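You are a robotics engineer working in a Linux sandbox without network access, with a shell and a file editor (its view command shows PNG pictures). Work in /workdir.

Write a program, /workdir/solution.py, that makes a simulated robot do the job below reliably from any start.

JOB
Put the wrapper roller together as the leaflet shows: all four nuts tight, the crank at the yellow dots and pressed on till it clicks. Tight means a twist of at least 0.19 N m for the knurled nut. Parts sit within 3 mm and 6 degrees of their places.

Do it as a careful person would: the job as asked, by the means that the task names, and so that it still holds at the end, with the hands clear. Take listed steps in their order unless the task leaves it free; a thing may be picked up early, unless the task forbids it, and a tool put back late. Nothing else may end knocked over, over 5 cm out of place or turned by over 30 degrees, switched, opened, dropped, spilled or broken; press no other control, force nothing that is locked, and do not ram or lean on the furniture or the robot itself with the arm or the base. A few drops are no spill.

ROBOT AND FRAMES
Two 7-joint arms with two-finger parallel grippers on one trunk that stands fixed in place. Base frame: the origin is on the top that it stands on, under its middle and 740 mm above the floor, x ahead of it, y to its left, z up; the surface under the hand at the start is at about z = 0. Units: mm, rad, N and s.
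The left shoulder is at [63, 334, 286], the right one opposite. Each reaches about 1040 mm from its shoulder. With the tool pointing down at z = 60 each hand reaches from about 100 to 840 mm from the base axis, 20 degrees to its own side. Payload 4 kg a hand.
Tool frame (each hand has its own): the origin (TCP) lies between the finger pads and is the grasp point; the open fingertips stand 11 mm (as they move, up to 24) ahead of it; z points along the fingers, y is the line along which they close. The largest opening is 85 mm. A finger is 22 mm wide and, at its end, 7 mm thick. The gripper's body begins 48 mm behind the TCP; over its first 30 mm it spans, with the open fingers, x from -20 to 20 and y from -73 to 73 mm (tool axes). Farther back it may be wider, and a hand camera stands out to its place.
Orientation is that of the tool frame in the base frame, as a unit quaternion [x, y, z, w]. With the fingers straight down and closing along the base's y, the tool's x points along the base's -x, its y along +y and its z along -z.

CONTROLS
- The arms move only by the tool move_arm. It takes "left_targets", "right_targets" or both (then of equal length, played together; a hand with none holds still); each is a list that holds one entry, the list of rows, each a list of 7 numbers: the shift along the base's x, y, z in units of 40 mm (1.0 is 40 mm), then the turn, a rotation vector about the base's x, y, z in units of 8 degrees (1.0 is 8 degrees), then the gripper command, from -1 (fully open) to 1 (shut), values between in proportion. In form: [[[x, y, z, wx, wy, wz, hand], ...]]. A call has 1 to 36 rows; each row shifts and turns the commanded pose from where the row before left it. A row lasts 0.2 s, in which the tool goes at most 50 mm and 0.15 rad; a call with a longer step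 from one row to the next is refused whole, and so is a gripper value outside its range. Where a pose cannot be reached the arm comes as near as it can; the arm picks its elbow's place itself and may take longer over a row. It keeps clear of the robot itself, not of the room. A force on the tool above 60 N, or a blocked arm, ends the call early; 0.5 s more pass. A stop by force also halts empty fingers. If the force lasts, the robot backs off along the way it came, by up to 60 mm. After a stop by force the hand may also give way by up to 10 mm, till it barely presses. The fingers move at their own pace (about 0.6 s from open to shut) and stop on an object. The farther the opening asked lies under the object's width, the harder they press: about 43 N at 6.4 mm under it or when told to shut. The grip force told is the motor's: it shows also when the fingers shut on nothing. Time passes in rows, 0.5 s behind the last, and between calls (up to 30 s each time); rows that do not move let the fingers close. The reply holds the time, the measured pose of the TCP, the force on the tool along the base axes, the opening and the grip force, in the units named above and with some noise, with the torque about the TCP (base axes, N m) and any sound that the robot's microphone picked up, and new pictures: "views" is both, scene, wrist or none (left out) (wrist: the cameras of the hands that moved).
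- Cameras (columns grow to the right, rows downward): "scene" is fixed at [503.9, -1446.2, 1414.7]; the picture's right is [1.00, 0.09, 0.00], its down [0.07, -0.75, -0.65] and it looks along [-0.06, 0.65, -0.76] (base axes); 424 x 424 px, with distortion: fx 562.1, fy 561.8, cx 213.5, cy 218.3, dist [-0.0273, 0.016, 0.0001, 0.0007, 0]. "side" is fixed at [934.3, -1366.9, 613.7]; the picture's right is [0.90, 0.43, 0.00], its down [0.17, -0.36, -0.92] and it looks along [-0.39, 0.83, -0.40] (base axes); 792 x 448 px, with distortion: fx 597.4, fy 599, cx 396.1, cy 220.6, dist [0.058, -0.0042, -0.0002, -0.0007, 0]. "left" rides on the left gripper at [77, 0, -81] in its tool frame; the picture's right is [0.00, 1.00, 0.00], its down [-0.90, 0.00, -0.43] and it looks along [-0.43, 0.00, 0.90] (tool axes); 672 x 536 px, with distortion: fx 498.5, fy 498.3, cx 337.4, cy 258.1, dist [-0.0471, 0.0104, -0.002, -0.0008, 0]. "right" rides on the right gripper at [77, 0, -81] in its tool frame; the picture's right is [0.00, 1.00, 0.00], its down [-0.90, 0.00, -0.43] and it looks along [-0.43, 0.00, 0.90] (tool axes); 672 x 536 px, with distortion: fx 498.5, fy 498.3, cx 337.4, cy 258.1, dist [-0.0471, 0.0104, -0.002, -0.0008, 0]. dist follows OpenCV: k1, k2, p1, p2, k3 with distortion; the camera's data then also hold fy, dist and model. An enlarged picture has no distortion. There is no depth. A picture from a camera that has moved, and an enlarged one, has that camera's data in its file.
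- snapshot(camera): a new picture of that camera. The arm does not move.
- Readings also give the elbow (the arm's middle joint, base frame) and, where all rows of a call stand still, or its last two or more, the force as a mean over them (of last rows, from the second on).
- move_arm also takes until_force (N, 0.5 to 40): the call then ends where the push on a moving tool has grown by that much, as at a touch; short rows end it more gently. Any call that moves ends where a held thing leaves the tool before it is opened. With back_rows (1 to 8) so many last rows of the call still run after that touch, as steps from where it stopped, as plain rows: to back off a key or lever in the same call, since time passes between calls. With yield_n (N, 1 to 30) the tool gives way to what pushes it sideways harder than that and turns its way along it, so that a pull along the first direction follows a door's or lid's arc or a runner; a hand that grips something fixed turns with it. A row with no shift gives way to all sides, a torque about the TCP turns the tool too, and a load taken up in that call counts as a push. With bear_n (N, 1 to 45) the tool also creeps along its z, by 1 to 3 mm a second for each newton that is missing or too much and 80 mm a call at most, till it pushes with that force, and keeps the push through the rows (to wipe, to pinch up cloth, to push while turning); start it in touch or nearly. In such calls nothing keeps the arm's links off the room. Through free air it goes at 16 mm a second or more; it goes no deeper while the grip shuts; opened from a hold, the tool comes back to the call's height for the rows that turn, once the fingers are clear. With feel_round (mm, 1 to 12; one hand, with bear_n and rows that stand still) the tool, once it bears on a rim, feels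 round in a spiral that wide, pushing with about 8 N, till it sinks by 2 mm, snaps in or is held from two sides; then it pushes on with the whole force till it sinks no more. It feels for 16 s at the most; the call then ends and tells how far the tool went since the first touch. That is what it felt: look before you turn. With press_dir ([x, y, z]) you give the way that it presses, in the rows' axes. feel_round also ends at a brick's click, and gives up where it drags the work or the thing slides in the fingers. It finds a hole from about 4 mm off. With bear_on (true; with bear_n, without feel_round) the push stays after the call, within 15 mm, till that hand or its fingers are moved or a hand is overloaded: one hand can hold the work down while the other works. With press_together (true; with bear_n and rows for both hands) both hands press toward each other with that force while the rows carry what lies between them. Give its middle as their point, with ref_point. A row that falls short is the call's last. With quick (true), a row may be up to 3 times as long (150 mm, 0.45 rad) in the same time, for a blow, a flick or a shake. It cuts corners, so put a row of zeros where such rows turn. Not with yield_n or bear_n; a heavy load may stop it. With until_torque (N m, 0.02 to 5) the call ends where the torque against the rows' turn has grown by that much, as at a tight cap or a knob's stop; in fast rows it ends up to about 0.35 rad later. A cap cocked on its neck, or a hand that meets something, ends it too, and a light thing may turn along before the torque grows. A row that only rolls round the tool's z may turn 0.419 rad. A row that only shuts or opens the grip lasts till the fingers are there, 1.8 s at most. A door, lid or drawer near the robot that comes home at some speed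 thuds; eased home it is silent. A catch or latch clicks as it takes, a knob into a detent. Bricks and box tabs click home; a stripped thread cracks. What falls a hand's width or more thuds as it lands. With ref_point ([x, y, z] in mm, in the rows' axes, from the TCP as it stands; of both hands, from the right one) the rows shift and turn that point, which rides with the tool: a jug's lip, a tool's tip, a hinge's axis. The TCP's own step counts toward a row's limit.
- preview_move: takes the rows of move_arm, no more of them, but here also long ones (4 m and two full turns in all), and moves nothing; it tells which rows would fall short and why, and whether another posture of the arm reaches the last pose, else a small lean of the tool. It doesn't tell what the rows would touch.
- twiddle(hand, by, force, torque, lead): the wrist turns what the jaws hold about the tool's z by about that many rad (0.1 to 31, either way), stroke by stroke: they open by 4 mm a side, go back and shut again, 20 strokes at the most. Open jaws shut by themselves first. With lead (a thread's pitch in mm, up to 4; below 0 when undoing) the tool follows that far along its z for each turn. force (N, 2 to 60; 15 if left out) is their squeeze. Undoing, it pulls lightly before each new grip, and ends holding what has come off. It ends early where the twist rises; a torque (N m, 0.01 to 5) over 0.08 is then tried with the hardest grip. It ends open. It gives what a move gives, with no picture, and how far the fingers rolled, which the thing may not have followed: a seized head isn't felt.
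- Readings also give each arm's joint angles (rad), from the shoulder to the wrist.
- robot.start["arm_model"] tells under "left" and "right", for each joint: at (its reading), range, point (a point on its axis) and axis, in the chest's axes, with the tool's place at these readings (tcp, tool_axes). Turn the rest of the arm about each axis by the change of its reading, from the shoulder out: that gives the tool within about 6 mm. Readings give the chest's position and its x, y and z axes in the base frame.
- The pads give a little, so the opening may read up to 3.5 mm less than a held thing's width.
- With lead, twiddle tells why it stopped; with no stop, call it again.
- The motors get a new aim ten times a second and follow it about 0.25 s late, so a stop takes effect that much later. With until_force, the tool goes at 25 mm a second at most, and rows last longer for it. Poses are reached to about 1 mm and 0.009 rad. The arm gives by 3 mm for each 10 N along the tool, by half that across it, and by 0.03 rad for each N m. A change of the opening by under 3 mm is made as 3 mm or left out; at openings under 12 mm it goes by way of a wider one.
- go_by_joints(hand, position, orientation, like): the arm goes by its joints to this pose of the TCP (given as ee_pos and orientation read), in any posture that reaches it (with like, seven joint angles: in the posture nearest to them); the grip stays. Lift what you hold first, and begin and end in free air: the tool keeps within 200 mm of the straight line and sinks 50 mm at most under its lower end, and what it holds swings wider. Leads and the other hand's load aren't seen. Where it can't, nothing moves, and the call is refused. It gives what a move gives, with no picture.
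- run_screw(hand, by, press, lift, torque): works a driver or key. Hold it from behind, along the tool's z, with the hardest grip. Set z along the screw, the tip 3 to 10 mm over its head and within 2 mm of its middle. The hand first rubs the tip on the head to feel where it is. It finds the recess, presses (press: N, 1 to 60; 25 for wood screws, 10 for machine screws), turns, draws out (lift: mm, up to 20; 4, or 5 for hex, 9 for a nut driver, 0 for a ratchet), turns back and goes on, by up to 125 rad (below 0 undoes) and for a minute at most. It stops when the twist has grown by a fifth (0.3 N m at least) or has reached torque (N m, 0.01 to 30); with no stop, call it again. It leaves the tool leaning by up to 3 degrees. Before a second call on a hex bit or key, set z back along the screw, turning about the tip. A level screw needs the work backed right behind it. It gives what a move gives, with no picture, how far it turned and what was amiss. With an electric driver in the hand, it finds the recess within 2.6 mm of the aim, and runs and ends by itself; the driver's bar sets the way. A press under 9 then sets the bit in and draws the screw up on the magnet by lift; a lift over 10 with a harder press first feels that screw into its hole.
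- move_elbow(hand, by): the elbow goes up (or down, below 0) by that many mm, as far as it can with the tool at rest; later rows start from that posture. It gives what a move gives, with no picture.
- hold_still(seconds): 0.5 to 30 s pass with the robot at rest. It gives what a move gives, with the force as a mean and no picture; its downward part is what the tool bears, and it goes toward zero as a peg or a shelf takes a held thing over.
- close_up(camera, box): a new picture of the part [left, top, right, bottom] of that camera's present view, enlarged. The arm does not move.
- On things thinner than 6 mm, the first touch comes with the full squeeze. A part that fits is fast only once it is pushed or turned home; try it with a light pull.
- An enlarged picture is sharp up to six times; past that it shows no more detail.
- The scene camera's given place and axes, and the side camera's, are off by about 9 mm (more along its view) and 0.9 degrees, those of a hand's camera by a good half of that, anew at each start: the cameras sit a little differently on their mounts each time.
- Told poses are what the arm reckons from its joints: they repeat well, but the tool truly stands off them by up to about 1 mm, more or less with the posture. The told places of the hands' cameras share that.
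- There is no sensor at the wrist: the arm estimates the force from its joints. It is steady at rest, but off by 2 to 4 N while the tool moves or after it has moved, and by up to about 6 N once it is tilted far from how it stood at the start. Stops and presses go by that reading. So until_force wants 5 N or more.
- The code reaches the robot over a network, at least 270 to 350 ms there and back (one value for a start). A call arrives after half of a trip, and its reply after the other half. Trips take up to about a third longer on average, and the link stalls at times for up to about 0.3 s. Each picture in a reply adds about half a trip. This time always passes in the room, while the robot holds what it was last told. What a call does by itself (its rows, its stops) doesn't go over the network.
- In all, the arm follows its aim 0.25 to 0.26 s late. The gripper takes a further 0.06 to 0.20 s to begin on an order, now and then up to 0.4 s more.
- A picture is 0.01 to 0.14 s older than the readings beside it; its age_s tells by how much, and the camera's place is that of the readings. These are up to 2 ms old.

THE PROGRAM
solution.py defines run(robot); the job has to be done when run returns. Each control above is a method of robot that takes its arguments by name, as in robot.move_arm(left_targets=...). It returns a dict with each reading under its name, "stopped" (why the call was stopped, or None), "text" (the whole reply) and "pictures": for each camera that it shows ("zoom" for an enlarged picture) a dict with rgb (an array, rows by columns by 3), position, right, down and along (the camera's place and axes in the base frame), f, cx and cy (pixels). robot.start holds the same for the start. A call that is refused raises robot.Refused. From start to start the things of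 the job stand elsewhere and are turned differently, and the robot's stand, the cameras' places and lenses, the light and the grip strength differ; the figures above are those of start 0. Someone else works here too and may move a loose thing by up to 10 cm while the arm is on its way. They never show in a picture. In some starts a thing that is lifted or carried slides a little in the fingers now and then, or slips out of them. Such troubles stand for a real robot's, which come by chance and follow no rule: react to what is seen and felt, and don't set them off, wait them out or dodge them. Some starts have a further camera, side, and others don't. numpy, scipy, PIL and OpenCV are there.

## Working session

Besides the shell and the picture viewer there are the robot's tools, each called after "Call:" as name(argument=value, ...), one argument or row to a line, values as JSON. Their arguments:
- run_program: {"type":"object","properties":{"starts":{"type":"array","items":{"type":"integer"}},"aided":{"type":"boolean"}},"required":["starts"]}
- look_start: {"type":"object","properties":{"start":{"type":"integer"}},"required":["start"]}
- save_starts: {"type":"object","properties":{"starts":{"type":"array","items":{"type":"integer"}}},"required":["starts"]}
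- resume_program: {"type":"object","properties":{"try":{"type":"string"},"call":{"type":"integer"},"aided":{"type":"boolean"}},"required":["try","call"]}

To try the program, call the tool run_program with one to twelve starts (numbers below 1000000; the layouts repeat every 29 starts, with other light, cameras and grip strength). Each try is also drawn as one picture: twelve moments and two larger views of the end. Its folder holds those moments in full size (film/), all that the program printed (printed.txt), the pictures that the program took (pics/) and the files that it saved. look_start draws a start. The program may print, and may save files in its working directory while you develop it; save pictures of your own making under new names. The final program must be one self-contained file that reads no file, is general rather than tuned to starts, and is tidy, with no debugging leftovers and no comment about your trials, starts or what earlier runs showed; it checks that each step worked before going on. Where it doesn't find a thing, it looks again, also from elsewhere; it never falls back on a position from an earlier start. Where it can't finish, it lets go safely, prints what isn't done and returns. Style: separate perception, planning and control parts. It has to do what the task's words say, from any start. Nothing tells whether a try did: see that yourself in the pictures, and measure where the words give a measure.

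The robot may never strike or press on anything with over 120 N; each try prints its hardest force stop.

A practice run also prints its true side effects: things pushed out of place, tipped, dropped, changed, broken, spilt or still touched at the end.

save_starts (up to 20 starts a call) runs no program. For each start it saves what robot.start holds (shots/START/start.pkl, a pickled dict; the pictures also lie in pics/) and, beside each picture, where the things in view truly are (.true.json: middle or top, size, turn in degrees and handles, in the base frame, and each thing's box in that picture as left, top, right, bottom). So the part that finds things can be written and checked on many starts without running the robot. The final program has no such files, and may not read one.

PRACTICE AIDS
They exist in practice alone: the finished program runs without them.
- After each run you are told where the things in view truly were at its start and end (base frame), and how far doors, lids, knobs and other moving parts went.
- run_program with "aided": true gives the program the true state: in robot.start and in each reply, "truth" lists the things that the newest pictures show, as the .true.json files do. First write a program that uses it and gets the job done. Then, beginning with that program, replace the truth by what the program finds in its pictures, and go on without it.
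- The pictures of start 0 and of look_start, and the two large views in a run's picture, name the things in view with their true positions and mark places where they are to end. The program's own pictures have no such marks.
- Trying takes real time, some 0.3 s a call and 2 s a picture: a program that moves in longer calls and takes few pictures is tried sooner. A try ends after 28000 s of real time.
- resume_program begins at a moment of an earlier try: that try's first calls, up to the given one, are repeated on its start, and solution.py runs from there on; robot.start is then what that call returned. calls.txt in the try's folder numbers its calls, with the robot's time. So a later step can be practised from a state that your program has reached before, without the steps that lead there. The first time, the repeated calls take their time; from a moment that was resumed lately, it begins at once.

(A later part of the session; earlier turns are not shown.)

```bash
cd /workdir; sed -n 1,240p src/e_planning.py
```

```text
# ======================================================================================
# PLANNING: what the arm can reach, and along which way
# ======================================================================================

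def tool_pose(position, facing, lean=0.0):
    """The tool with its camera facing a compass direction; a lean above 0 points the fingers that way too."""
    return pose(position) @ spin(Z, facing) @ spin(Y, -lean) @ TOOL_DOWN


class Kinematics:
    """One arm's joints, from the model that the robot tells."""

    def __init__(self, start, side):
        model = start["arm_model"][side]
        chest = pose(start["chest position"], np.array(start["chest axes"], float).T)
        self.at, self.limits = np.array(model["at"]), np.array(model["range"])
        self.points = place(chest, model["point"])
        self.axes = unit(np.array(model["axis"]) @ chest[:3, :3].T)
        self.tool = chest @ pose(model["tcp"], Rotation.from_matrix(np.array(model["tool_axes"]).T).as_matrix())
        self.shoulder = np.r_[self.points[0, :2], self.points[1, 2]]
        self.upper_arm, self.forearm = norm(self.points[3] - self.points[1]), norm(self.points[5] - self.points[3])
        self.hand_length = norm(self.tool[:3, 3] - self.points[5])
        self.spans = [np.sqrt(self.upper_arm ** 2 + self.forearm ** 2 + 2 * self.upper_arm * self.forearm * np.cos(bend))
                      for bend in self.limits[3, ::-1]]

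    def wrist(self, tool):
        return tool[:3, 3] - self.hand_length * tool[:3, 2]

    def slack(self, tool):
        """How far the wrist is from the nearest and the farthest that it can be from the shoulder."""
        span = norm(self.wrist(tool) - self.shoulder)
        return min(span - self.spans[0], self.spans[1] - span)

    def droop(self, tool):
        """The upper arm's angle from the upright with the elbow on top; about 0 the arm loses its way."""
        offset = self.wrist(tool) - self.shoulder
        span = norm(offset)
        cosine = (self.upper_arm ** 2 + span ** 2 - self.forearm ** 2) / (2 * self.upper_arm * span)
        return np.arccos(offset[2] / span) - np.arccos(np.clip(cosine, -1, 1))

    def forward(self, joints):
        """The tool's pose, and each joint's point and axis."""
        carried, points, axes = np.eye(4), [], []
        for point, axis, turn in zip(self.points, self.axes, joints - self.at):
            points.append(place(carried, point))
            axes.append(carried[:3, :3] @ axis)
            turned = spin(axis, turn)
            turned[:3, 3] = point - turned[:3, :3] @ point
            carried = carried @ turned
        return carried @ self.tool, np.array(points), np.array(axes)

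    def solve(self, tool, seed, margin=0.04):
        """Joint angles near a seed that reach a pose, or None."""
        joints = np.array(seed, float)
        for _ in range(60):
            now, points, axes = self.forward(joints)
            error = np.r_[tool[:3, 3] - now[:3, 3], 300 * rotation_between(now, tool)]
            if norm(error) < 1:
                return joints
            jacobian = np.c_[np.cross(axes, now[:3, 3] - points), 300 * axes].T
            step = jacobian.T @ np.linalg.solve(jacobian @ jacobian.T + 100 * np.eye(6), error)
            joints = np.clip(joints + step * min(1, 0.4 / np.abs(step).max()), *(self.limits + (margin, -margin)).T)
        return None

    def posture(self, tool):
        """A posture for a pose with the elbow up and the joints far from their ends, or None."""
        if self.slack(tool) < 0:
            return None
        bearing = np.arctan2(*(self.wrist(tool) - self.shoulder)[1::-1]) * np.sign(self.axes[0, 2])
        found = [self.solve(tool, [bearing, 0.6, 0, 1.5, roll, 1.0, twist])
                 for roll, twist in ((0, 0), (0, -2), (0, 2), (-1.3, 0), (1.3, 0))]
        found = [joints for joints in found if joints is not None]
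        return min(found, key=lambda joints: norm(joints[[2, 2, 4, 6]])) if found else None

    def polar(self, tool):
        """A pose as seen from the shoulder: bearing, radius, height, lean (two numbers) and twist."""
        x, y, z = tool[:3, 3] - self.shoulder * (1, 1, 0)
        local = spin(Z, -np.arctan2(y, x)) @ tool @ TOOL_DOWN
        lean = unit(np.cross(Z, local[:3, 2])) * np.arccos(np.clip(local[2, 2], -1, 1))
        twist = heading(pose(turn=-lean) @ local) % (2 * np.pi)
        return np.array([np.arctan2(y, x), np.hypot(x, y), z, lean[0], lean[1], twist])

    def from_polar(self, values):
        bearing, radius, z, lean_x, lean_y, twist = values
        return (pose(self.shoulder * (1, 1, 0)) @ spin(Z, bearing) @ pose((radius, 0, z), (lean_x, lean_y, 0))
                @ spin(Z, twist) @ TOOL_DOWN)

    def strain(self, tool):
        """From 0 to 1, how near the last joint comes to its end, which lies where the camera faces outward."""
        return float(np.clip(1 - abs(wrap(self.polar(tool)[5])) / (50 * DEG), 0, 1))

    def swings(self, start, goal):
        """Ways from pose to pose round the shoulder; the first ones keep the last joint off its end."""
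        a, b = self.polar(start), self.polar(goal)
        other = b - np.r_[np.zeros(5), 2 * np.pi * np.sign(b[5] - a[5])]
        for end in (b, other):
            middle = (a + end) / 2
            for via in (middle, np.r_[end[0], a[1], middle[2:]], np.r_[a[0], end[1], middle[2:]],
                        np.r_[np.clip(middle[0], -0.8, 0.8), 330, middle[2:]]):
                path = []
                for first, last in ((a, via), (via, end)):
                    count = int(np.ceil(max(np.abs((last - first) / (0.2, 100, 100, 0.3, 0.3, 0.6)).max(), 1)))
                    path += [self.from_polar(first + (last - first) * k / count) for k in range(1, count + 1)]
                yield path

    def within_reach(self, tool, spare=12.0):
        """A pose, drawn toward the shoulder or pushed off it as far as the arm needs."""
        offset = self.wrist(tool) - self.shoulder
        span = np.clip(norm(offset), self.spans[0] + spare, self.spans[1] - spare)
        radius = np.sqrt(max(span ** 2 - offset[2] ** 2, 0))
        return pose(np.r_[unit(offset[:2]) * radius - offset[:2], 0]) @ tool

    def effort(self, tool):
        """A cost for holding a pose; infinite out of reach."""
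        slack = self.slack(tool)
        if slack < 6:
            return np.inf
        return 1.5 * self.strain(tool) + 0.5 * max(0, 1 - slack / 40) + 2 * max(0, 0.15 - self.droop(tool))


def between(a, b, share):
    return pose(a[:3, 3] + share * (b[:3, 3] - a[:3, 3]), share * rotation_between(a, b)) @ pose(turn=a[:3, :3])


def subdivided(path, stride=35.0):
    """The poses along a path after its first, at most a stride apart."""
    poses = []
    for a, b in zip(path, path[1:]):
        count = int(np.ceil(max(norm(b[:3, 3] - a[:3, 3]), 150 * norm(rotation_between(a, b)), 1) / stride))
        poses += [between(a, b, k / count) for k in range(1, count + 1)]
    return poses


def backed(tool, distance):
    return tool @ pose(-distance * Z)


def over_nut(nut, tool):
    """The tool upright on a nut, facing as it does."""
    return tool_pose(nut[:3, 3] + (2 + tip_reach(25)) * Z, heading(tool @ spin(Z, -np.pi / 2)) + np.pi / 2)


def hand_at(tool, opening):
    return Body(hand_shape(int(min(round(opening), FULL_OPENING))), tool)


def clearance(mover, bodies):
    return min([mover.gap_to(body) for body in bodies] + [30.0])


@dataclass
class World:
    """What is known to stand where."""
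    room: list
    plate: Body = None
    loose: list = field(default_factory=list)
    fitted: dict = field(default_factory=dict)

    def bodies(self, *without):
        known = self.room + [self.plate] + self.loose + list(self.fitted.values())
        return [body for body in known if body is not None and body not in without]

    def missing(self):
        """The kinds of which fewer are known than the steps need."""
        known = [body.kind for body in self.bodies()]
        return [kind for kind in PARTS if known.count(kind) < sum(step.kind == kind for step in STEPS)]

    def on_bench(self, point):
        x, y, _ = place(inverse(self.plate.pose), point).T
        return (np.abs(x) < 560) & (np.abs(y) < 400)

    def spots(self, pitch):
        """Points on the table about the plate, with nothing known on them."""
        spots = place(self.plate.pose, [(x, y, 0) for x in np.arange(-510, 511, pitch) for y in np.arange(-360, 361, pitch)])
        return spots[np.min([body.distance(spots + 5 * Z) for body in self.bodies()], 0) > 8]


@dataclass
class Grasp:
    """The tool's pose in a part's frame, the part's width there and the opening to come with."""
    tool: np.ndarray
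    width: float
    opening: float
    cost: float


@dataclass
class Release:
    """A way to let a part go over the table: with one direction on top and from some height, to fall to a rest."""
    top: np.ndarray
    height: float
    rest: np.ndarray
    cost: float


def releases(kind, grasp):
    """For each rest that a grasp can give a part, the release that comes nearest to it."""
    shape, back = PARTS[kind].shape, -grasp.tool[:3, 2]
    hand, tilts = hand_at(grasp.tool, grasp.width + 10).corners, np.arange(0, 90, 3)[:, None] * DEG
    for rest in PARTS[kind].rests:
        tops = unit(np.cos(tilts) * rest + np.sin(tilts) * unit(back - rest * (back @ rest)))
        bottom = (shape.corners @ tops.T).min(0)
        height = np.maximum(bottom + 1.5 - (hand @ tops.T).min(0), 0)
        fall = tops @ shape.skin.mean(0) - bottom
        for i in np.flatnonzero((tops @ back > 0.45) & (height < 4))[:1]:
            if i == 0 or fall[:i].max() < fall[i] < fall[i:i + 3][-1] and fall[i] - fall[0] < 20:
                lean = np.arccos(min(tops[i] @ back, 1))
                yield Release(tops[i], height[i], rest, (fall[i] - fall[0]) / 1.5 + height[i] / 4 + 2 * lean ** 2)


def rest_tilt(kind, up):
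    """How many eighths of a turn a part that lies with one direction upward is from lying as it is laid out."""
    return round(tilt_of(Body(PARTS[kind].shape, upward(up), kind)) / (45 * DEG))


class Planner:
    """Chooses viewpoints, grasps, places to put things and the ways between them."""

    LEANS = np.array([0, -10, 10, -20, 20, -32, 32, -45, 45, -58]) * DEG
    TRAVEL_HEIGHT = ROD_TOP + 18

    def __init__(self, kinematics, world):
        self.kinematics, self.world = kinematics, world
        self.failed = []

    def effort(self, tool):
        """A cost for working at a pose; it grows with each failure there."""
        alike = sum(norm(tool[:3, 3] - other[:3, 3]) < 9 and norm(rotation_between(tool, other)) < 7 * DEG
                    for other in self.failed)
        return self.kinematics.effort(tool) + 2.0 * alike

    def viewpoints(self, mount, target, distance, facing, best_lean):
        """Tool poses from which the camera sees a point, first those that face and lean most nearly as asked."""
        found = []
        for way, lean, stretch in itertools.product(np.arange(0, 360, 20) * DEG, np.array([-22, -10, 2, 14, 26]) * DEG,
                                                    (1, 0.8)):
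            tool = tool_pose((0, 0, 0), way, lean)
            tool[:3, 3] = target - place(tool @ mount, (0, 0, distance * stretch))
```

```bash
cd /workdir; sed -n 241,471p src/e_planning.py
```

```text
            cost = abs(lean - best_lean) + 3 * (1 - stretch) + 0.25 * abs(wrap(way - facing)) + self.kinematics.effort(tool)
            if np.isfinite(cost) and self.kinematics.slack(tool) > 20 and tool[2, 3] > self.TRAVEL_HEIGHT + 15:
                found.append((cost, len(found), tool))
        for _, _, tool in sorted(found):
            eye, bodies = place(tool, mount[:3, 3]), self.world.bodies()
            near = [body for body in bodies if body.distance(target[None])[0] > 5]
            if not any(body.hides(eye, target[None], 3)[0] for body in near) and self.room_for(tool, 85, bodies) > 25:
                yield tool

    @staticmethod
    def room_for(tool, opening, bodies, load=None):
        """The least gap between the hand with its load and some bodies; below 0 if the hand meets the table."""
        hand = hand_at(tool, opening)
        if hand.corners[:, 2].min() < 0.8:
            return -1.0
        return min([clearance(hand, bodies)] + ([clearance(load.at(tool @ load.pose), bodies)] if load else []))

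    def headroom(self, tool, opening, load):
        """How far a pose lies below the height to travel at: over everything, or with a load just over what is near."""
        hand = hand_at(tool, opening)
        if load is None:
            return max(self.TRAVEL_HEIGHT - hand.corners[:, 2].min(), 0)
        points = np.vstack([place(tool, hand.shape.skin), place(tool @ load.pose, load.shape.skin)])
        floor = np.full(len(points), 10.0)
        for body in self.world.bodies():
            top = body.corners[:, 2].max()
            if top < 2 * ROD_TOP and norm((body.centre - tool[:3, 3])[:2]) < body.shape.radius + 300:
                over = (points[:, :2] @ body.outline[:, :2].T + body.outline[:, 2]).max(1) < 18
                floor[over] = np.maximum(floor[over], top)
        return (floor + 15 - points[:, 2]).max()

    def routes(self, start, goal, opening, load):
        """Ways from pose to pose, up, across and down, that keep clear of all known bodies."""
        bodies, within_reach = self.world.bodies(), self.kinematics.within_reach

        def free(path, most):
            needed = min([most] + [self.room_for(tool, opening, bodies, load) - 2 for tool in (path[0], path[-1])])
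            return all(self.room_for(tool, opening, bodies, load) >= needed for tool in subdivided(path))

        for extra in (0, 70, 180):
            first, last = (within_reach(pose((max(self.headroom(tool, opening, load), 0) + extra) * Z) @ tool)
                           for tool in (start, goal))
            if free([start, first], 8) and free([last, goal], 8):
                for swing in self.kinematics.swings(first, last):
                    tools = [first] + [within_reach(tool) for tool in (subdivided([first] + swing, 40) if load else swing)]
                    heights = np.array([tool[2, 3] + self.headroom(tool, opening, load) + extra * bool(load) for tool in tools])
                    heights = np.r_[first[2, 3], maximum_filter1d(heights, 3 if load else 1)[1:-1], last[2, 3]]
                    heights = np.minimum(np.maximum.accumulate(heights), np.maximum.accumulate(heights[::-1])[::-1])
                    path = [within_reach(pose((height - tool[2, 3]) * Z) @ tool) for tool, height in zip(tools, heights)]
                    if free(path, 12):
                        yield path + [goal]

    def hop(self, joints, start, goal, opening, load):
        """A way by the joints, high up, into a good posture: (the pose to leave from, to come to, its joints) or None."""
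        bodies = self.world.bodies()
        for height in (self.TRAVEL_HEIGHT + 70, self.TRAVEL_HEIGHT + 170):
            lows = [min(hand_at(tool, opening).corners[:, 2].min(), load.at(tool @ load.pose).corners[:, 2].min() if load else height)
                    for tool in (start, goal)]
            leave, arrive = (self.kinematics.within_reach(pose((height - low) * Z) @ tool) for low, tool in zip(lows, (start, goal)))
            first, last = self.kinematics.solve(leave, joints, 0.0), self.kinematics.posture(arrive)
            if first is not None and last is not None:
                swing = [self.kinematics.forward(first + share * (last - first))[0] for share in np.linspace(0, 1, 25)]
                if all(self.room_for(tool, opening, bodies, load) > 15 for tool in swing + subdivided([arrive, goal])[:-2]):
                    return leave, arrive, last
        return None

    def carries(self, body, grasp, goal):
        """Whether there is a way for a part from where it lies to a pose."""
        start, load = self.way_out(body, body.pose @ grasp.tool)[-1], body.at(inverse(grasp.tool))
        planner = Planner(self.kinematics, replace(self.world, loose=[b for b in self.world.loose if b is not body]))
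        return next(planner.routes(start, goal @ grasp.tool, grasp.width, load), None) is not None

    def holds(self, body):
        """All grasps from above of a part as it lies, whatever the arm's reach and whatever stands round it."""
        skin, floor = place(body.pose, body.shape.skin), body.corners[:, 2].min() + 2
        for lean, pinch, side in itertools.product(self.LEANS, PARTS[body.kind].pinches, (-1, 1)):
            axis = body.pose[:3, :3] @ pinch.axis
            slant = np.arcsin(np.clip(axis[2], -1, 1))
            if abs(slant) < 40 * DEG:
                askew = pose(place(body.pose, pinch.point), -slant * unit(np.cross(Z, axis)))
                edge = 9 * np.clip(lean / (40 * DEG), -1, 1)
                tool = tool_pose(((11 - abs(edge)) * abs(np.sin(lean)) - pinch.depth) * Z,
                                 np.arctan2(axis[1], axis[0]) + side * np.pi / 2, lean)
                tool = askew @ tool @ pose((-edge, 0, -tip_reach(pinch.width)))
                lack = floor - Body(finger_shape(round(pinch.width)), tool).corners[:, 2].min() + 6 * abs(slant)
                tool[:3, 3] += askew[:3, 2] * max(lack, 0) / np.cos(slant)
                x, y, z = place(inverse(tool), skin).T
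                y = y[(np.abs(x) < 10) & (z < tip_reach(pinch.width) - 1) & (np.abs(y) < pinch.width / 2 + 4)]
                if len(y) and min(y.max(), -y.min()) > pinch.width / 2 - 3:
                    yield Grasp(inverse(body.pose) @ tool, pinch.width, pinch.width, pinch.cost + 2.5 * abs(lean))

    def grasps(self, body):
        """The grasps of a part that the arm can reach, the easiest first."""
        found = [replace(grasp, cost=grasp.cost + self.effort(body.pose @ grasp.tool)) for grasp in self.holds(body)]
        return sorted((grasp for grasp in found if np.isfinite(grasp.cost)), key=lambda grasp: grasp.cost)

    @staticmethod
    def way_out(body, tool):
        """How a gripped part is lifted: off the table along the fingers, off anything else straight up."""
        if body.corners[:, 2].min() > 5:
            return [pose(height * Z) @ tool for height in (6, 28)]
        return [pose(6 * Z) @ backed(tool, distance) for distance in (0, 22)]

    def usable(self, body, grasp, others):
        """The grasp with the opening that leaves most room to go in and out, or None if there is no room."""
        tool = body.pose @ grasp.tool
        load = body.at(inverse(grasp.tool))
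        for play, needed in ((20, 8), (14, 4), (9, 2)):
            opening = min(grasp.width + play, FULL_OPENING)
            room = min(self.room_for(backed(tool, distance), opening, others) for distance in (0, 30, 65))
            if room >= needed and hand_at(tool, opening).gap_to(body) > 0.5:
                out = self.way_out(body, tool)[-1]
                carried = min(clearance(load.at(pose(rise * Z) @ out @ load.pose), others) for rise in (0, 25))
                if carried > min(2, clearance(body, others) - 1) and self.room_for(out, grasp.width, others) > 0:
                    return Grasp(grasp.tool, grasp.width, opening, grasp.cost + (20 - play) / 20)
        return None

    def fitting(self, step, grasp, others):
        """With a grasp, the best of a part's poses for letting it go at its seat: (cost, its turn) or None."""
        found = []
        for turn in PARTS[step.kind].turns:
            tool = self.world.plate.pose @ step.seat @ step.release @ turn @ grasp.tool
            way = self.world.plate.pose[:3, :3] @ step.way
            stages = [pose(way * share * (step.entry + 5)) @ tool for share in (0, 0.3, 0.6, 1)]
            lean = np.arccos(np.clip(-tool[2, 2], -1, 1))
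            cost = max(map(self.effort, stages))
            if step.kind == "nut":
                cost = max(cost, self.kinematics.effort(over_nut(self.world.plate.pose @ step.seat, tool)))
            if lean < 36 * DEG and np.isfinite(cost):
                found.append((cost, len(found), turn, stages))
        for cost, _, turn, stages in sorted(found):
            room = min(self.room_for(tool, grasp.width + 5, others) for tool in stages)
            if room > 0.5:
                return cost + 0.5 * max(0, 1 - room / 5), turn
        return None

    def over_seat(self, step, turn):
        """The pose that a part is carried to before it goes down to its seat."""
        plate = self.world.plate.pose
        there = plate @ pose((step.entry + 12) * np.array(step.way)) @ step.seat @ step.release @ turn
        return pose(max(ROD_TOP + 15 - place(there, PARTS[step.kind].shape.corners)[:, 2].min(), 0) * Z) @ there

    def direct(self, body, step, others):
        """The best grasp that takes an upright part straight to its seat: (cost, grasp) or None."""
        best, trials = None, 4
        for grasp in self.grasps(body) if tilt_of(body) < 30 * DEG else []:
            if not trials or best and grasp.cost >= best[0]:
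                break
            fit = self.fitting(step, grasp, others)
            grasp = fit and self.usable(body, grasp, others)
            if grasp and (not best or grasp.cost + fit[0] < best[0]):
                if self.carries(body, grasp, self.over_seat(step, fit[1])):
                    best = grasp.cost + fit[0], grasp
                else:
                    trials -= 1
        return best

    def serves(self, step):
        """Whether the arm can do a step at all, given a part that lies well."""
        part = resting(step.kind, PARTS[step.kind].rests[0], np.zeros(3), 0)
        others = self.world.bodies(*self.world.loose)
        fits = (self.fitting(step, grasp, others) for grasp in self.holds(part))
        return any(fit and fit[0] < 3 for fit in fits)

    def free_spots(self, body, taker):
        """Roomy spots on the table within easy reach of this arm and of the taker, the best first."""
        world, size = self.world, body.shape.radius
        spots = world.spots(35)
        room = np.min([other.distance(spots + 10 * Z) for other in world.bodies(body)], 0) - size
        elbow_room = np.min([other.distance(spots + height * Z) for other in world.room for height in (100, 250)], 0)
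        strain = np.max([np.abs(norm((spots - p.kinematics.shoulder)[:, :2]) - 440) for p in (self, taker)], 0) / 200
        cost = (strain + strain ** 4 + norm(spots - body.centre) / 400 - np.minimum(room, 50) / 25
                - np.minimum(elbow_room, 200) / 100)
        x, y, _ = place(inverse(world.plate.pose), spots).T
        safe = (room > 8) & (elbow_room > 90) & (np.abs(x) + size < 385) & (y - size > -250) & (y < 200)
        spots = spots[safe][np.argsort(cost[safe])]
        while len(spots):
            yield spots[0]
            spots = spots[norm(spots - spots[0]) > 55]

    def shelf(self, body, grasp, release, taker, handy):
        """Where to let a part go so that it comes to lie handy: (the part at rest, its pose on release) or None."""
        others, trials = self.world.bodies(body), 5
        for spot in itertools.islice(self.free_spots(body, taker), 10):
            options = [pose(release.height * Z) @ resting(body.kind, release.top, spot, yaw).pose
                       for yaw in np.arange(0, 360, 30) * DEG]
            for there in sorted(options, key=lambda option: self.effort(option @ grasp.tool))[:8:2]:
                tool = there @ grasp.tool
                room = min(self.room_for(backed(tool, distance), grasp.width + 10, others) for distance in (0, 25, 50))
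                if trials and self.effort(tool) < 0.6 and room > 8:
                    turn = upward(there[:3, :3] @ release.rest) @ there @ inverse(upward(release.rest))
                    put = resting(body.kind, release.rest, spot, heading(turn))
                    if handy(put) and self.carries(body, grasp, backed(tool, 35) @ inverse(grasp.tool)):
                        return put, there
                    trials -= 1
        return None

    def regrasps(self, body, others):
        """The grasps of a part with their releases: (its tilt afterwards, grasp, release), the most upright first."""
        options = [(rest_tilt(body.kind, release.rest), grasp.cost + release.cost, grasp, release)
                   for grasp in self.grasps(body) for release in releases(body.kind, grasp)]
        options.sort(key=lambda option: option[:2])
        for tilt, alike in itertools.groupby(options, lambda option: option[0]):
            usable = ((tilt, self.usable(body, grasp, others), release) for _, _, grasp, release in alike)
            yield from itertools.islice((option for option in usable if option[1]), 5)

    def goes_on(self, body, step, others):
        """Whether the arm can take a part to its seat, or else set it down more upright."""
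        tilt = rest_tilt(body.kind, body.pose[2, :3])
        if tilt == 0:
            return self.direct(body, step, others) is not None
        return next(self.regrasps(body, others), [tilt])[0] < tilt

    def relay(self, body, step, taker):
        """How to set a part down so that a taker gets on with a step (if any): (grasp, how to put it down) or None."""
        others = self.world.bodies(body)
        for _, grasp, release in self.regrasps(body, others):
            put = self.shelf(body, grasp, release, taker, lambda put: step is None or taker.goes_on(put, step, others))
            if put:
                return grasp, put
        return None

    def blockers(self, body):
        """The loose neighbours that keep a part from being gripped, first those that alone do so."""
        def grippable(*without):
            return any(self.usable(body, grasp, self.world.bodies(body, *without)) for grasp in self.grasps(body))

        near = [other for other in self.world.loose if other is not body and other.gap_to(body, 80) < 80]
        if grippable() or not grippable(*near):
            return []
        return sorted(near, key=lambda other: (not grippable(other), other.gap_to(body, 80)))
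```

```bash
cd /workdir; cat src/f_control.py src/h_job.py
```

```text
# ======================================================================================
# CONTROL: moving one arm and its gripper
# ======================================================================================

class Setback(Exception):
    """A step did not work out; it may be tried again."""


class Lost(Setback):
    """A part is not where it was thought to be; it should lie near a spot, and may have fallen there."""

    def __init__(self, message, kind, spot, fallen=True):
        super().__init__(message)
        self.kind, self.spot, self.fallen = kind, spot * (1, 1, 0), fallen


class Arm:
    """One arm: what it last read, where it was told to be, and its moves."""

    def __init__(self, robot, side):
        self.robot, self.side = robot, side
        self.reading = robot.start
        self.kinematics = Kinematics(robot.start, side)
        self.aim = self.tool
        self.command = -1.0
        self.heard = ""

    def _call(self, control, **arguments):
        self.reading = getattr(self.robot, control)(**arguments)
        self.heard += str(self.reading.get("heard") or "")
        if self.reading.get("heard"): log("   HEARD", self.reading["heard"])
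        return self.reading["stopped"]

    def read(self, name):
        return np.array(self.reading[f"{self.side}_{name}"], float)

    @property
    def tool(self):
        return pose(self.read("ee_pos"), Rotation.from_quat(self.read("orientation")).as_matrix())

    @property
    def gap(self):
        return float(self.read("finger_gap"))

    def _rows(self, path, stride=np.inf, turn=np.inf):
        rows = []
        for a, b in zip([self.aim] + path, path):
            shift, rotation = b[:3, 3] - a[:3, 3], rotation_between(a, b)
            count = int(max(1, np.ceil(norm(shift) / stride), np.ceil(norm(rotation) / turn)))
            rows += [[*(shift / count / 40).tolist(), *(rotation / count / (8 * DEG)).tolist(), self.command]] * count
        return rows

    def _play(self, rows, **options):
        return self._call("move_arm", **{f"{self.side}_targets": [rows]}, **options)

    def _stay(self, count, **options):
        return self._play([[0.0] * 6 + [self.command]] * count, **options)

    def reaches(self, path):
        """Whether the robot says that it can follow a path from where it is."""
        try:
            reply = self.robot.preview_move(**{f"{self.side}_targets": [self._rows(path)]})
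        except self.robot.Refused:
            return False
        if "fall short" in reply["text"]: log("   preview", reply["text"][:300])
        return "fall short" not in reply["text"]

    def follow(self, path, stride=44.0, **options):
        """Go through some poses; gives the reason if it was stopped."""
        rows, stopped = self._rows(path, stride, 0.14), None
        for first in range(0, len(rows), 36):
            stopped = stopped or self._play(rows[first:first + 36], **options)
        self.aim = path[-1]
        if stopped: log("   stopped", stopped)
        if stopped or norm(self.tool[:3, 3] - self.aim[:3, 3]) > 5:
            self.rest()
            self.aim = self.tool
        return stopped

    def rest(self, seconds=0.5):
        self._call("hold_still", seconds=seconds)

    def settle(self, goal):
        """Creep up on a pose nearby until the readings agree with it."""
        self.follow([nudged(self.aim, pose_error(self.tool, goal), self.aim[:3, 3])] * 3, 8)
        for _ in range(3):
            error = pose_error(self.tool, goal)
            if norm(error[:2]) < 0.45 and abs(error[2]) < 0.7 and norm(error[3:]) < 0.4 * DEG:
                break
            self.follow([nudged(self.aim, 0.7 * error, self.aim[:3, 3])] * 3, 8)

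    def feel(self, way, width, force=8):
        """Bear on a rim and feel round for the opening."""
        self._stay(2, bear_n=force, feel_round=width, press_dir=way.tolist())
        log("   feel", self.reading["stopped"])
        self.rest()
        self.aim = self.tool

    def bear(self, way, force):
        """Push along a way with a force."""
        self._stay(3, bear_n=force, press_dir=way.tolist())
        self.rest()
        self.aim = self.tool

    def open_to(self, opening):
        self.command = float(np.clip(1 - 2 * opening / FULL_OPENING, -1, 1))
        self._stay(1)

    def screw(self, angle, torque):
        """Turn a nut down, stroke by stroke; gives how far the fingers rolled and why they stopped."""
        stopped = self._call("twiddle", hand=self.side, by=angle, force=15, torque=torque, lead=THREAD_PITCH)
        self.aim = self.tool
        return float(self.reading.get("fingers rolled", 0)), stopped or ""

    def straighten(self):
        """Raise the elbow if it has sagged to one side; the tool stays where it is."""
        arm = self.kinematics
        sag = arm.shoulder[2] + arm.upper_arm * np.cos(arm.droop(self.aim)) - self.read("elbow")[2]
        if sag > 30:
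            before = self.read("joint angles"), self.tool
            self._call("move_elbow", hand=self.side, by=float(sag))
            log("   elbow", sag, before[0], self.read("joint angles"), pose_error(before[1], self.tool)[:3], self.reading["stopped"])

    @property
    def flipped(self):
        """Whether the arm reaches over its own back, where its first joints come to their ends."""
        return self.read("joint angles")[1] < 0 < self.kinematics.droop(self.aim) - 0.1

    def take_posture(self, joints, goal=None):
        """Go by the joints into a posture; gives whether it got there."""
        goal = self.kinematics.forward(joints)[0] if goal is None else goal
        try:
            stopped = self._call("go_by_joints", hand=self.side, position=goal[:3, 3].tolist(), like=joints.tolist(),
                                 orientation=Rotation.from_matrix(goal[:3, :3]).as_quat().tolist())
        except self.robot.Refused:
            return False
        self.aim = self.tool
        return not stopped


class Job:
    """The whole assembly."""

    def __init__(self, robot):
        self.world = World([])
        self.right, self.left = (Hand(robot, side, self.world) for side in ("right", "left"))
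        shoulders = [hand.arm.kinematics.shoulder for hand in (self.right, self.left)]
        self.world.room.append(Body(stand_shape(shoulders), np.eye(4), "stand"))
        self.hand = self.right
        self.grey = None
        self.last_seen = {}

    def use(self, hand):
        """Go on with this hand, the other one out of the way."""
        if hand is not self.hand:
            log("USE", hand.side)
            self.hand.park()
            self.hand = hand
        hand.unpark()
        if not hand.calibrated:
            hand.calibrate(self.world.plate)

    def find_workplace(self):
        """Find the plate, calibrate the camera on it, and find what stands behind it."""
        hand, world = self.hand, self.world
        for spot in ((380, -300, 0), (300, -220, 0), (330, -380, 0), (420, -220, 0), (250, -300, 0), (450, -400, 0)):
            view = hand.look_at(np.array(spot, float), 470, 90 * DEG)
            plate = view and find_plate(view, world.room)
            if plate:
                break
        else:
            raise Setback("the plate was not found")
        world.plate, views = hand.calibrate(plate)
        self.grey = plate_grey(views, world.plate)
        wall = Body(WALL, world.plate.pose @ pose(LEAFLET_Y * Y), "wall")
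        world.room.append(wall)
        for facing in (105, 60, 150):
            view = hand.look_at(place(world.plate.pose, (0, CRADLE_Y, 40)), 400, heading(world.plate.pose) + facing * DEG)
            found = find_rollers(view, world.plate, self.grey) if view else []
            views += [view] if view else []
            if len(found) == 3:
                break
        else:
            raise Setback("the rollers were not found")
        world.room += [found[0], find_leaflet(views, world.plate)]
        world.loose += found[1:]
        return views

    def notice(self, view, all_rests):
        """Add the missing parts that a view shows."""
        world = self.world
        for kind in ("frame", "ramp", "block", "bar", "crank", "nut", "drive roller", "pressure roller"):
            if kind in world.missing():
                rests = PARTS[kind].rests[:6 if all_rests or kind == "crank" else 1]
                world.loose += find_parts(view, kind, rests, self.grey, world.bodies(), world.on_bench)

    def survey(self, centre, radius, views=(), all_rests=False):
        """Look over the table about a point until no part is missing."""
        world = self.world
        spots = world.spots(30)
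        spots = spots[norm((spots - centre)[:, :2]) < radius]
        views = list(views)
        for _ in range(20):
            for view in views:
                self.notice(view, all_rests)
            for view in views:
                spots = spots[~covered(view, spots, world.bodies())]
            spots = spots[np.min([body.distance(spots + 5 * Z) for body in world.bodies()], 0) > 8]
            log("survey", len(spots), world.missing())
            if not world.missing() or not len(spots):
                return
            weights = np.exp(-2 * (norm(spots - centre) / radius) ** 2)
            target = spots[np.argmax((norm(spots[:, None] - spots) < 150) @ weights)]
            views = list(filter(None, [self.hand.look_at(target, 430)]))
            spots = spots[norm(spots - target) > (45 if views else 100)]

    def examine(self, kind, spot, step, guesses=()):
        """Look from several sides for a part that fell about a spot; it may have gone onto its guides or into its seat."""
        world, hand = self.world, self.hand
        facing = heading(hand.arm.aim @ TOOL_DOWN)
        views = [hand.look_at(spot * (1, 1, 0) + 35 * Z, 320, facing + turn * DEG, -10 * DEG) for turn in (0, 110, -110)]
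        views, seat = list(filter(None, views)), world.plate.pose @ step.seat
        guided = kind == step.kind != "crank" and norm((spot - seat[:3, 3])[:2]) < 60
        if guided:
            guesses = [Body(PARTS[kind].shape, pose(height * Z) @ seat, kind)
                       for height in np.arange(0, step.entry + step.release[2, 3] + 3, 3)]
        body = find_fallen(views, kind, self.grey, world.bodies(), spot, guesses) if len(views) > 1 else None
        if body:
            shift, tilt = misplacement(body, seat)
            guided = guided and norm(shift[:2]) < 3 and tilt < 6 * DEG
            log("  examined", shift, tilt / DEG)
            if guided and kind == "nut" and abs(shift[2] - THREAD_LENGTH) < 3:
                hand.run_down(step)
            elif guided and kind != "nut" and abs(shift[2]) < 2.5:
                world.fitted[step.name] = body.at(seat)
            else:
                world.loose.append(body)
        return views

    def rummage(self, centre, radius, step, views=()):
        """Look over the table for parts that may lie any way up, and make sure of each from several sides."""
        loose = self.world.loose
        known = len(loose)
        self.survey(centre, radius, views, all_rests=True)
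        for body in loose[known:]:
            loose.remove(body)
            self.examine(body.kind, body.centre, step, [body])

    def search(self, lost, step):
        """Look for a part about where it was lost."""
        self.last_seen[lost.kind] = lost.spot
        self.hand.clear_off()
        views = self.examine(lost.kind, lost.spot, step) if lost.fallen else []
        if lost.kind in self.world.missing():
            self.use(self.right)
            if lost.fallen:
                self.rummage(lost.spot, 260, step, views)
            else:
                self.survey(lost.spot, 160)
                if lost.kind in self.world.missing():
                    self.examine(lost.kind, lost.spot, step)

    def hunt(self, step):
        """Look everywhere for the part that a step needs."""
        world, middle = self.world, self.world.plate.centre * (1, 1, 0)
        self.use(self.right)
        self.rummage(middle, 620, step)
        spot = self.last_seen.get(step.kind, middle)
        for place_to_look in [spot, middle, *circle(spot, Z, 180, 6)[0]]:
            if step.name in world.fitted or any(body.kind == step.kind for body in world.loose):
                return
            if world.on_bench(place_to_look):
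                self.examine(step.kind, place_to_look, step)

    def attempt(self, step):
        """Fetch a part for a step and fit it, or else move something so that one can be fetched."""
        world = self.world
        hands = (self.right, self.left)
        parts = [body for body in world.loose if body.kind == step.kind]
        for taker in (hand for hand in hands if hand.planner.serves(step)):
            plans = [(plan[0] + norm(body.centre - world.plate.centre) / 1000, plan[1], body) for body in parts
                     for plan in [taker.planner.direct(body, step, world.bodies(body))] if plan]
            if plans:
                _, grasp, body = min(plans, key=lambda plan: plan[0])
                self.use(taker)
                taker.pick(body, grasp)
                return taker.insert(step)
            errands = itertools.chain(((body, step) for body in parts),
                                      ((other, None) for body in parts for other in self.right.planner.blockers(body)))
            for body, purpose in errands:
                for hand in hands:
                    plan = hand.planner.relay(body, purpose, taker.planner)
                    if plan:
                        log("  RELAY", body.kind, hand.side, plan[1][0].centre)
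                        self.use(hand)
                        hand.pick(body, plan[0])
                        return hand.put_down(*plan[1])
        raise Setback(f"no {step.kind} can be gripped")

    def set_aside(self):
        """Put down whatever the hand still holds."""
        hand = self.hand
        if hand.load:
            held = hand.load.at(hand.arm.tool @ hand.load.pose)
            for release in sorted(releases(held.kind, hand.grasp), key=lambda way: (rest_tilt(held.kind, way.rest), way.cost)):
                put = hand.planner.shelf(held, hand.grasp, release, hand.planner, lambda put: True)
                if put:
                    return hand.put_down(*put)
            hand.lay_down()

    def prepare(self):
        self.left.park()
        views = self.find_workplace()
        self.survey(self.world.plate.centre * (1, 1, 0), 620, views)

    def do(self, step):
        """Do one step, recovering from what goes wrong on the way."""
        clue, reason, hunts = None, "", 2
        for _ in range(24):
            try:
                self.set_aside()
                if clue:
                    lost, clue = clue, None
                    self.search(lost, step)
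                elif any(body.kind == step.kind for body in self.world.loose):
                    self.attempt(step)
                elif hunts:
                    hunts -= 1
                    self.hunt(step)
                else:
                    reason = f"no {step.kind} was found"
            except Lost as lost:
                log("LOST", lost)
                clue, reason = lost, lost
            except Setback as setback:
                log("SETBACK", setback)
                reason = setback
            if step.name in self.world.fitted:
                return
        raise Setback(reason)
```

```bash
cd /workdir; cat src/g_hand.py
```

```text
class Hand:
    """One arm with its camera, at work on the things of the world."""

    PARKED = {"left": (0.8, -0.3, 0, 0.9, 0, 0.9), "right": (-0.3, -0.3, 0, 0.9, 0, 0.9)}
    TIGHT, TIGHT_ENOUGH = 0.28, 0.22

    def __init__(self, robot, side, world):
        self.robot, self.side, self.world = robot, side, world
        self.arm = Arm(robot, side)
        self.planner = Planner(self.arm.kinematics, world)
        self.mount = inverse(self.arm.tool) @ told_camera(robot.start["pictures"][side])
        self.mount_error = np.eye(4)
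        self.calibrated = False
        self.load = None
        self.width = 0.0

    # ---- getting about

    def park(self):
        """Draw the arm up and back, out of the other one's way."""
        arm = self.arm
        arm.follow([arm.kinematics.within_reach(pose(max(250 - arm.aim[2, 3], 0) * Z) @ arm.aim)])
        arm.follow([arm.kinematics.within_reach(pose((-20, -20, max(380 - arm.aim[2, 3], 0))) @ arm.aim)])
        arm.take_posture(np.r_[self.PARKED[self.side], arm.read("joint angles")[6]])

    def clear_off(self):
        """Draw the empty hand straight up from among the things."""
        arm = self.arm
        arm.follow([arm.kinematics.within_reach(pose(max(ROD_TOP + 45 - arm.aim[2, 3], 0) * Z) @ arm.aim, 6)], 8, until_force=15)

    def unpark(self):
        """Bring the hand down from its parking posture, pointing down over the table."""
        arm = self.arm
        if arm.aim[2, 3] > 600:
            spot = self.world.plate.centre[:2] + 0.3 * (arm.kinematics.shoulder - self.world.plate.centre)[:2]
            bearing = np.arctan2(*(spot - arm.kinematics.shoulder[:2])[::-1])
            joints = arm.kinematics.posture(arm.kinematics.within_reach(tool_pose((*spot, 400), bearing + np.pi), 40))
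            if joints is None or not arm.take_posture(joints):
                raise Setback(f"the {self.side} arm does not come down")

    def move(self, path, stride=44.0, **options):
        """Follow a path that should be free."""
        stopped = self.arm.follow(path, stride, **options)
        self.check_hold()
        if stopped or norm(self.arm.tool[:3, 3] - path[-1][:3, 3]) > 8:
            raise Setback(f"the {self.side} arm did not get there ({stopped})")

    def travel(self, goal):
        """Go up, across and down to a pose; gives False if there is no way."""
        arm = self.arm
        for fresh_posture in (arm.flipped and not self.load, True):
            if fresh_posture:
                self.hop(goal)
            for route in itertools.islice(self.planner.routes(arm.aim, goal, arm.gap, self.load), 6):
                if arm.reaches(route):
                    self.move(route)
                    arm.straighten()
                    return True
        return False

    def hop(self, goal):
        """Skip to over a pose by the joints, which gives the arm a fresh posture."""
        arm = self.arm
        route = next(self.planner.routes(arm.aim, goal, arm.gap, self.load), None)
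        plan = route and self.planner.hop(arm.read("joint angles"), route[0], route[-2], arm.gap, self.load)
        log("   hop", route is not None, plan is not None)
        if plan and arm.reaches([route[0], plan[0]]):
            self.move([route[0], plan[0]])
            arm.take_posture(plan[2], plan[1])
            self.check_hold()

    def check_hold(self):
        if self.load and self.arm.gap < self.width - 5.5:
            load, self.load = self.load.at(self.arm.tool @ self.load.pose), None
            raise Lost(f"the {load.kind} slipped out of the fingers", load.kind, load.centre)

    # ---- looking

    def view(self):
        self.arm.rest()
        self.check_hold()
        picture = self.robot.snapshot(camera=self.side)["pictures"][self.side]
        fingers = Body(finger_shape(round(self.arm.gap)), told_camera(picture) @ inverse(self.mount))
        return View(picture, self.mount_error, fingers)

    def look_at(self, point, distance, facing=None, lean=-22 * DEG):
        """A view of a point from about that far, or None if the camera can't get there."""
        facing = heading(self.arm.aim @ TOOL_DOWN) if facing is None else facing
        for tool in itertools.islice(self.planner.viewpoints(self.mount, point, distance, facing, lean), 0, 16, 4):
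            if self.travel(tool):
                if not self.load and self.arm.gap < 80:
                    self.arm.open_to(FULL_OPENING)
                return self.view()
        return None

    def calibrate(self, plate):
        """Look at the plate from many sides to learn how the camera sits; gives the plate and the views."""
        views = []
        for facing, lean, distance in ((105, -25, 330), (135, 12, 400), (180, -5, 340), (225, 10, 400),
                                       (270, -25, 330), (330, 0, 340), (60, -10, 330), (20, 0, 330), (300, 10, 330)):
            tool = tool_pose((0, 0, 0), heading(plate.pose) + facing * DEG, lean * DEG)
            tool[:3, 3] = place(plate.pose, 45 * Z) - place(tool @ self.mount, distance * Z)
            near = self.arm.kinematics.within_reach(tool, 25)
            if len(views) < 6 and norm(near[:3, 3] - tool[:3, 3]) < 50 and self.arm.kinematics.effort(near) < 1:
                if self.travel(near):
                    views.append(self.view())
        if len(views) < 3:
            raise Setback("the plate could not be seen from enough sides")
        fitted = list(self.world.fitted.values())
        self.mount_error, plate = calibrate(views, plate, fitted)
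        supports = [view.support(plate, fitted) for view in views]
        log("calibrated", self.mount_error[:3, 3], np.round(supports, 2), plate.pose[:3, 3])
        if np.median(supports) < 0.5:
            raise Setback("the views of the plate do not agree")
        self.calibrated = True
        return plate, views

    # ---- picking up and putting down

    def pick(self, body, grasp):
        """Grip a loose part and lift it."""
        arm, world = self.arm, self.world
        arm.open_to(grasp.opening)
        if not self.travel(arm.kinematics.within_reach(backed(body.pose @ grasp.tool, 65), 6)):
            self.planner.failed.append(body.pose @ grasp.tool)
            raise Setback(f"there is no way to the {body.kind}")
        view = self.view()
        seen = sighted(view, body, world.bodies(body))
        world.loose.remove(body)
        if seen is None:
            self.planner.failed.append(body.pose @ grasp.tool)
            raise Lost(f"the {body.kind} is not where it was", body.kind, body.centre, body.corners[:, 2].min() > 1)
        world.loose.append(seen)
        log("  pick", body.kind, seen.centre, "off", seen.centre - body.centre, rotation_between(body.pose, seen.pose)[2] / DEG,
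            "support", round(view.support(seen, world.bodies(seen)), 2), "lean", round(np.arccos(min(1, -arm.tool[2, 2])) / DEG))
        if norm(seen.corners - body.corners).max() > 6:
            raise Setback(f"the {body.kind} lies otherwise than thought")
        offset = arm.tool[:3, 3] - view.hand.pose[:3, 3]
        tool = pose(offset) @ seen.pose @ grasp.tool
        retreat = [backed(tool, distance) for distance in (30, 65)]
        if not arm.reaches([retreat[0], tool]):
            self.planner.failed.append(tool)
            raise Setback(f"the arm does not reach the {body.kind}")
        stopped = arm.follow([backed(tool, 45)], 10, until_force=8) or arm.follow([tool], 5, until_force=8)
        if not stopped:
            arm.settle(tool)
            arm.open_to(grasp.width - 9)
            log("  gap", arm.gap, arm.read("gripper_force"), arm.read("wrist_force"))
        world.loose.remove(seen)
        if stopped or not grasp.width - 4.5 < arm.gap < grasp.width + 2.5:
            self.planner.failed.append(tool)
            arm.open_to(grasp.opening)
            arm.follow(retreat[1:], 20)
            raise Lost(f"the fingers missed the {body.kind}", body.kind, seen.centre, seen.corners[:, 2].min() > 1)
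        self.load, self.width = seen.at(inverse(grasp.tool)), grasp.width
        way_out = [arm.kinematics.within_reach(stage, 6) for stage in self.planner.way_out(seen, tool)]
        self.move(way_out[:1], 4)
        self.move(way_out[1:], 12)

    @property
    def grasp(self):
        return Grasp(inverse(self.load.pose), self.width, self.width, 0)

    def inspect_load(self, view):
        """Measure how the held part sits in the fingers."""
        tool = view.hand.pose
        held = held_pose(view, self.load.at(tool @ self.load.pose), self.world.bodies())
        change = pose_error(self.load.pose, inverse(tool) @ held.pose)
        log("  load", change[:3], change[3:] / DEG, round(view.support(held, self.world.bodies()), 2), self.arm.gap)
        self.load = held.at(inverse(tool) @ held.pose)
        return held

    def let_go(self, play):
        """Open the fingers a little and draw them back."""
        arm = self.arm
        self.load = None
        arm.open_to(self.width + play)
        arm.follow([arm.kinematics.within_reach(backed(arm.aim, 40), 4)], 8, until_force=15)

    def put_down(self, put, release):
        """Let the held part go at a pose on the table, from which it comes to lie as put."""
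        arm = self.arm
        if not self.travel(backed(release @ inverse(self.load.pose), 35)):
            self.planner.failed.append(release @ inverse(self.load.pose))
            raise Setback("there is no way to a free spot")
        self.inspect_load(self.view())
        tool = release @ inverse(self.load.pose)
        tool[2, 3] += max(1.5 - hand_at(tool, self.width + 10).corners[:, 2].min(), 0)
        flat = norm(self.load.at(tool @ self.load.pose).corners - put.corners).max() < 1.5
        if not arm.follow([pose(8 * Z) @ tool], 10, until_force=12):
            arm.follow([pose(-2 * flat * Z) @ tool], 1.5, until_force=5)
        self.check_hold()
        flat &= norm(arm.tool[:3, 3] - tool[:3, 3]) < 4
        log("  put down", put.kind, put.centre, put.pose[2, :3], flat, pose_error(tool, arm.tool)[:3])
        self.let_go(18 if flat else 10)
        if not flat:
            raise Lost(f"the {put.kind} was left to tip over", put.kind, put.centre)
        self.world.loose.append(put)

    def lay_down(self):
        """Lower the held part until it touches something, and let it go there."""
        arm, load = self.arm, self.load
        arm.follow([pose(-load.at(arm.aim @ load.pose).corners[:, 2].min() * Z) @ arm.aim], 5, until_force=6)
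        spot = place(arm.tool @ load.pose, load.shape.centre)
        self.let_go(10)
        raise Lost(f"the {load.kind} had to be laid down", load.kind, spot)

    # ---- fitting

    def present(self, step):
        """Carry the held part to its seat; gives the turn with which it goes in."""
        world = self.world
        for _ in range(2):
            fit = self.planner.fitting(step, self.grasp, world.bodies())
            if fit is None:
                break
            if self.travel(self.planner.over_seat(step, fit[1]) @ inverse(self.load.pose)):
                return fit[1]
            self.planner.failed.append(world.plate.pose @ step.seat @ step.release @ fit[1] @ inverse(self.load.pose))
        raise Setback(f"the {step.name} can't be brought to its place as it is held")

    def line_up(self, step, turn, distance):
        """Bring the held part in line with its seat, that far off; gives the tool's pose for letting it go."""
        arm = self.arm
        for _ in range(4):
            view = self.view()
            held = self.inspect_load(view)
            seat = seat_in_view(view, self.world, step, held)
            goal = pose(arm.tool[:3, 3] - view.hand.pose[:3, 3]) @ seat @ step.release @ turn @ inverse(self.load.pose)
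            way = seat[:3, :3] @ (inverse(step.seat)[:3, :3] @ step.way)
            there = pose(distance * way) @ goal
            error = pose_error(arm.tool, there)
            log("  line up", error[:3], error[3:] / DEG)
            if norm(error[:3] - way * (error[:3] @ way)) < 0.7 and norm(error[:3]) < 2 and norm(error[3:]) < 0.6 * DEG:
                break
            if error[2] < -14:
                arm.settle(pose(-error[2] * Z) @ there)
                self.move([pose(error[2] * Z) @ arm.aim], 5, until_force=8)
            else:
                arm.settle(there)
        return goal, way

    def push(self, goal, way, stages, force):
        """Go straight toward a goal in stages of (distance left, stride); gives the distance left at the end."""
        arm = self.arm
        for left, stride in stages:
            step = left - (arm.tool[:3, 3] - goal[:3, 3]) @ way
            if step < 0 and arm.follow([pose(step * way) @ arm.aim], stride, until_force=force):
                break
        arm.rest()
        self.check_hold()
        error = pose_error(goal, arm.tool)
        log("  pushed", error[:3], error[3:] / DEG, arm.read("wrist_force"), arm.read("torque"))
        return error[:3] @ way

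    def feed(self, goal, way, entry, slack=2.0):
        """Push the held part along its guides, feeling round where it catches; gives whether it got there."""
        stages = [(max(entry - 20, 5), 2), (5, 5), (-3, 1.5)]
        left = self.push(goal, way, stages, 7)
        for _ in range(3):
            if left < slack:
                break
            self.arm.feel(-way, 3)
            before, left = left, self.push(goal, way, stages, 7)
            if before - left < 1.5:
                break
        return left < slack

    def press_on(self, goal, way, entry):
        """Press the held crank on till it clicks, and draw the roller back to its middle; gives whether it clicked."""
        arm = self.arm
        arm.heard = ""
        if not self.feed(goal, way, entry, 6):
            return False
        for force in range(8, 27, 3):
            if "snap" not in arm.heard and "click" not in arm.heard:
                arm.bear(-way, force)
                self.check_hold()
                log("  bear", force, pose_error(goal, arm.tool)[:3] @ way, arm.read("wrist_force") @ way)
        if "snap" not in arm.heard and "click" not in arm.heard:
            return False
        home = arm.tool[:3, 3] @ way
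        for _ in range(16):
            arm.follow([pose(1.5 * way) @ arm.aim] * 2, 5)
            log("  draw", pose_error(goal, arm.tool)[:3] @ way, arm.read("wrist_force") @ way)
            if arm.tool[:3, 3] @ way > home + 4.2:
                break
        return True

    def plumb(self, crank):
        """Close the fingers loosely round the crank's handle where it should hang."""
        arm, others = self.arm, self.world.bodies()
        for grasp in self.planner.grasps(crank):
            tool = crank.pose @ grasp.tool
            if min(self.planner.room_for(backed(tool, distance), 60, others + [crank]) for distance in (0, 30, 65)) > 3:
                arm.open_to(60)
                if self.travel(backed(tool, 65)) and not arm.follow([tool], 5, until_force=8):
                    arm.settle(tool)
                    arm.open_to(30)
                    arm.open_to(22)
                    arm.open_to(40)
                arm.follow([backed(arm.aim, 40)], 8, until_force=15)
                return

    def tighten(self, nut):
        """Run a nut down from the start of its thread and tighten it; gives whether it is tight."""
        arm = self.arm
        arm.open_to(34)
        arm.follow([over_nut(nut, arm.aim)], 5, until_force=10)
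        arm.settle(arm.aim)
        expected, rolled, tight = 2 * np.pi * THREAD_LENGTH / THREAD_PITCH, 0.0, False
        for _ in range(10):
            angle, stopped = arm.screw(float(np.clip(expected + 3 - rolled, 5, 21)),
                                       self.TIGHT if rolled < expected + 6 else self.TIGHT_ENOUGH)
            rolled += angle
            log("  screw", angle, stopped, arm.tool[:3, 3] - nut[:3, 3], arm.gap)
            tight = "torque asked" in stopped and rolled > expected - 7
            if tight or "nothing" in stopped or rolled > expected + 16:
                break
        arm.open_to(36)
        arm.follow([arm.kinematics.within_reach(backed(arm.aim, 40), 4)], 8, until_force=15)
        return tight

    def run_down(self, step):
        """Tighten a nut that already sits on its rod."""
        nut = self.world.plate.pose @ step.seat @ step.release
        tools = [over_nut(nut, tool_pose(np.zeros(3), facing)) for facing in np.arange(0, 360, 30) * DEG]
        self.arm.open_to(40)
        if not self.travel(backed(min(tools, key=self.planner.effort), 40)) or not self.tighten(nut):
            raise Lost(f"the {step.name} did not get tight", step.kind, nut[:3, 3])
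        self.confirm(step)

    def insert(self, step):
        """Put the held part into its seat, make it fast if it has to be, and let it go."""
        arm = self.arm
        turn = self.present(step)
        for _ in range(3):
            goal, way = self.line_up(step, turn, step.entry + 4)
            if (self.press_on if step.kind == "crank" else self.feed)(goal, way, step.entry):
                break
            self.move([pose((step.entry + 4 - (arm.tool - goal)[:3, 3] @ way) * way) @ arm.aim], 5, until_force=20)
        else:
            self.planner.failed.append(goal)
            raise Setback(f"the {step.name} does not go in")
        if step.kind == "nut":
            nut, self.load = goal @ self.load.pose, None
            if not self.tighten(nut):
                raise Lost(f"the {step.name} did not get tight", step.kind, nut[:3, 3])
        else:
            self.let_go(25 if step.kind == "crank" else 8)
        self.confirm(step)

    def confirm(self, step):
        """Look whether a part that has been let go sits in its place; a crank is made to hang straight."""
        world, known = self.world, self.world.bodies()
        seat = world.plate.pose @ step.seat
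        seen = body = Body(PARTS[step.kind].shape, seat, step.kind)
        for _ in range(3 if step.kind == "crank" else 0):
            self.arm.rest(3)
            seen = hanging_crank(self.view(), seat, known)
            log("  crank hangs", rotation_between(seat, seen.pose) @ seat[:3, 0] / DEG, place(inverse(seat), seen.pose[:3, 3]))
            if norm(rotation_between(seat, seen.pose)) < 3 * DEG:
                break
            self.plumb(body)
        views = [self.view()]
        for turn in (90, -90, 180, None):
            support, seen = joint_fit(views, seen, known, 2.5)
            shift, tilt = misplacement(seen, seat)
            log("  confirm", round(support, 2), seat[:3, :3].T @ shift, tilt / DEG)
            if support > 0.45 and norm(shift) < (3 if len(views) > 1 else 4) and tilt < 5 * DEG:
                world.fitted[step.name] = body
                return
            if turn is not None:
                views += filter(None, [self.look_at(body.centre, 230, heading(views[0].hand.pose @ TOOL_DOWN) + turn * DEG)])
        raise Lost(f"the {step.name} does not sit in its place", step.kind, body.centre)
```

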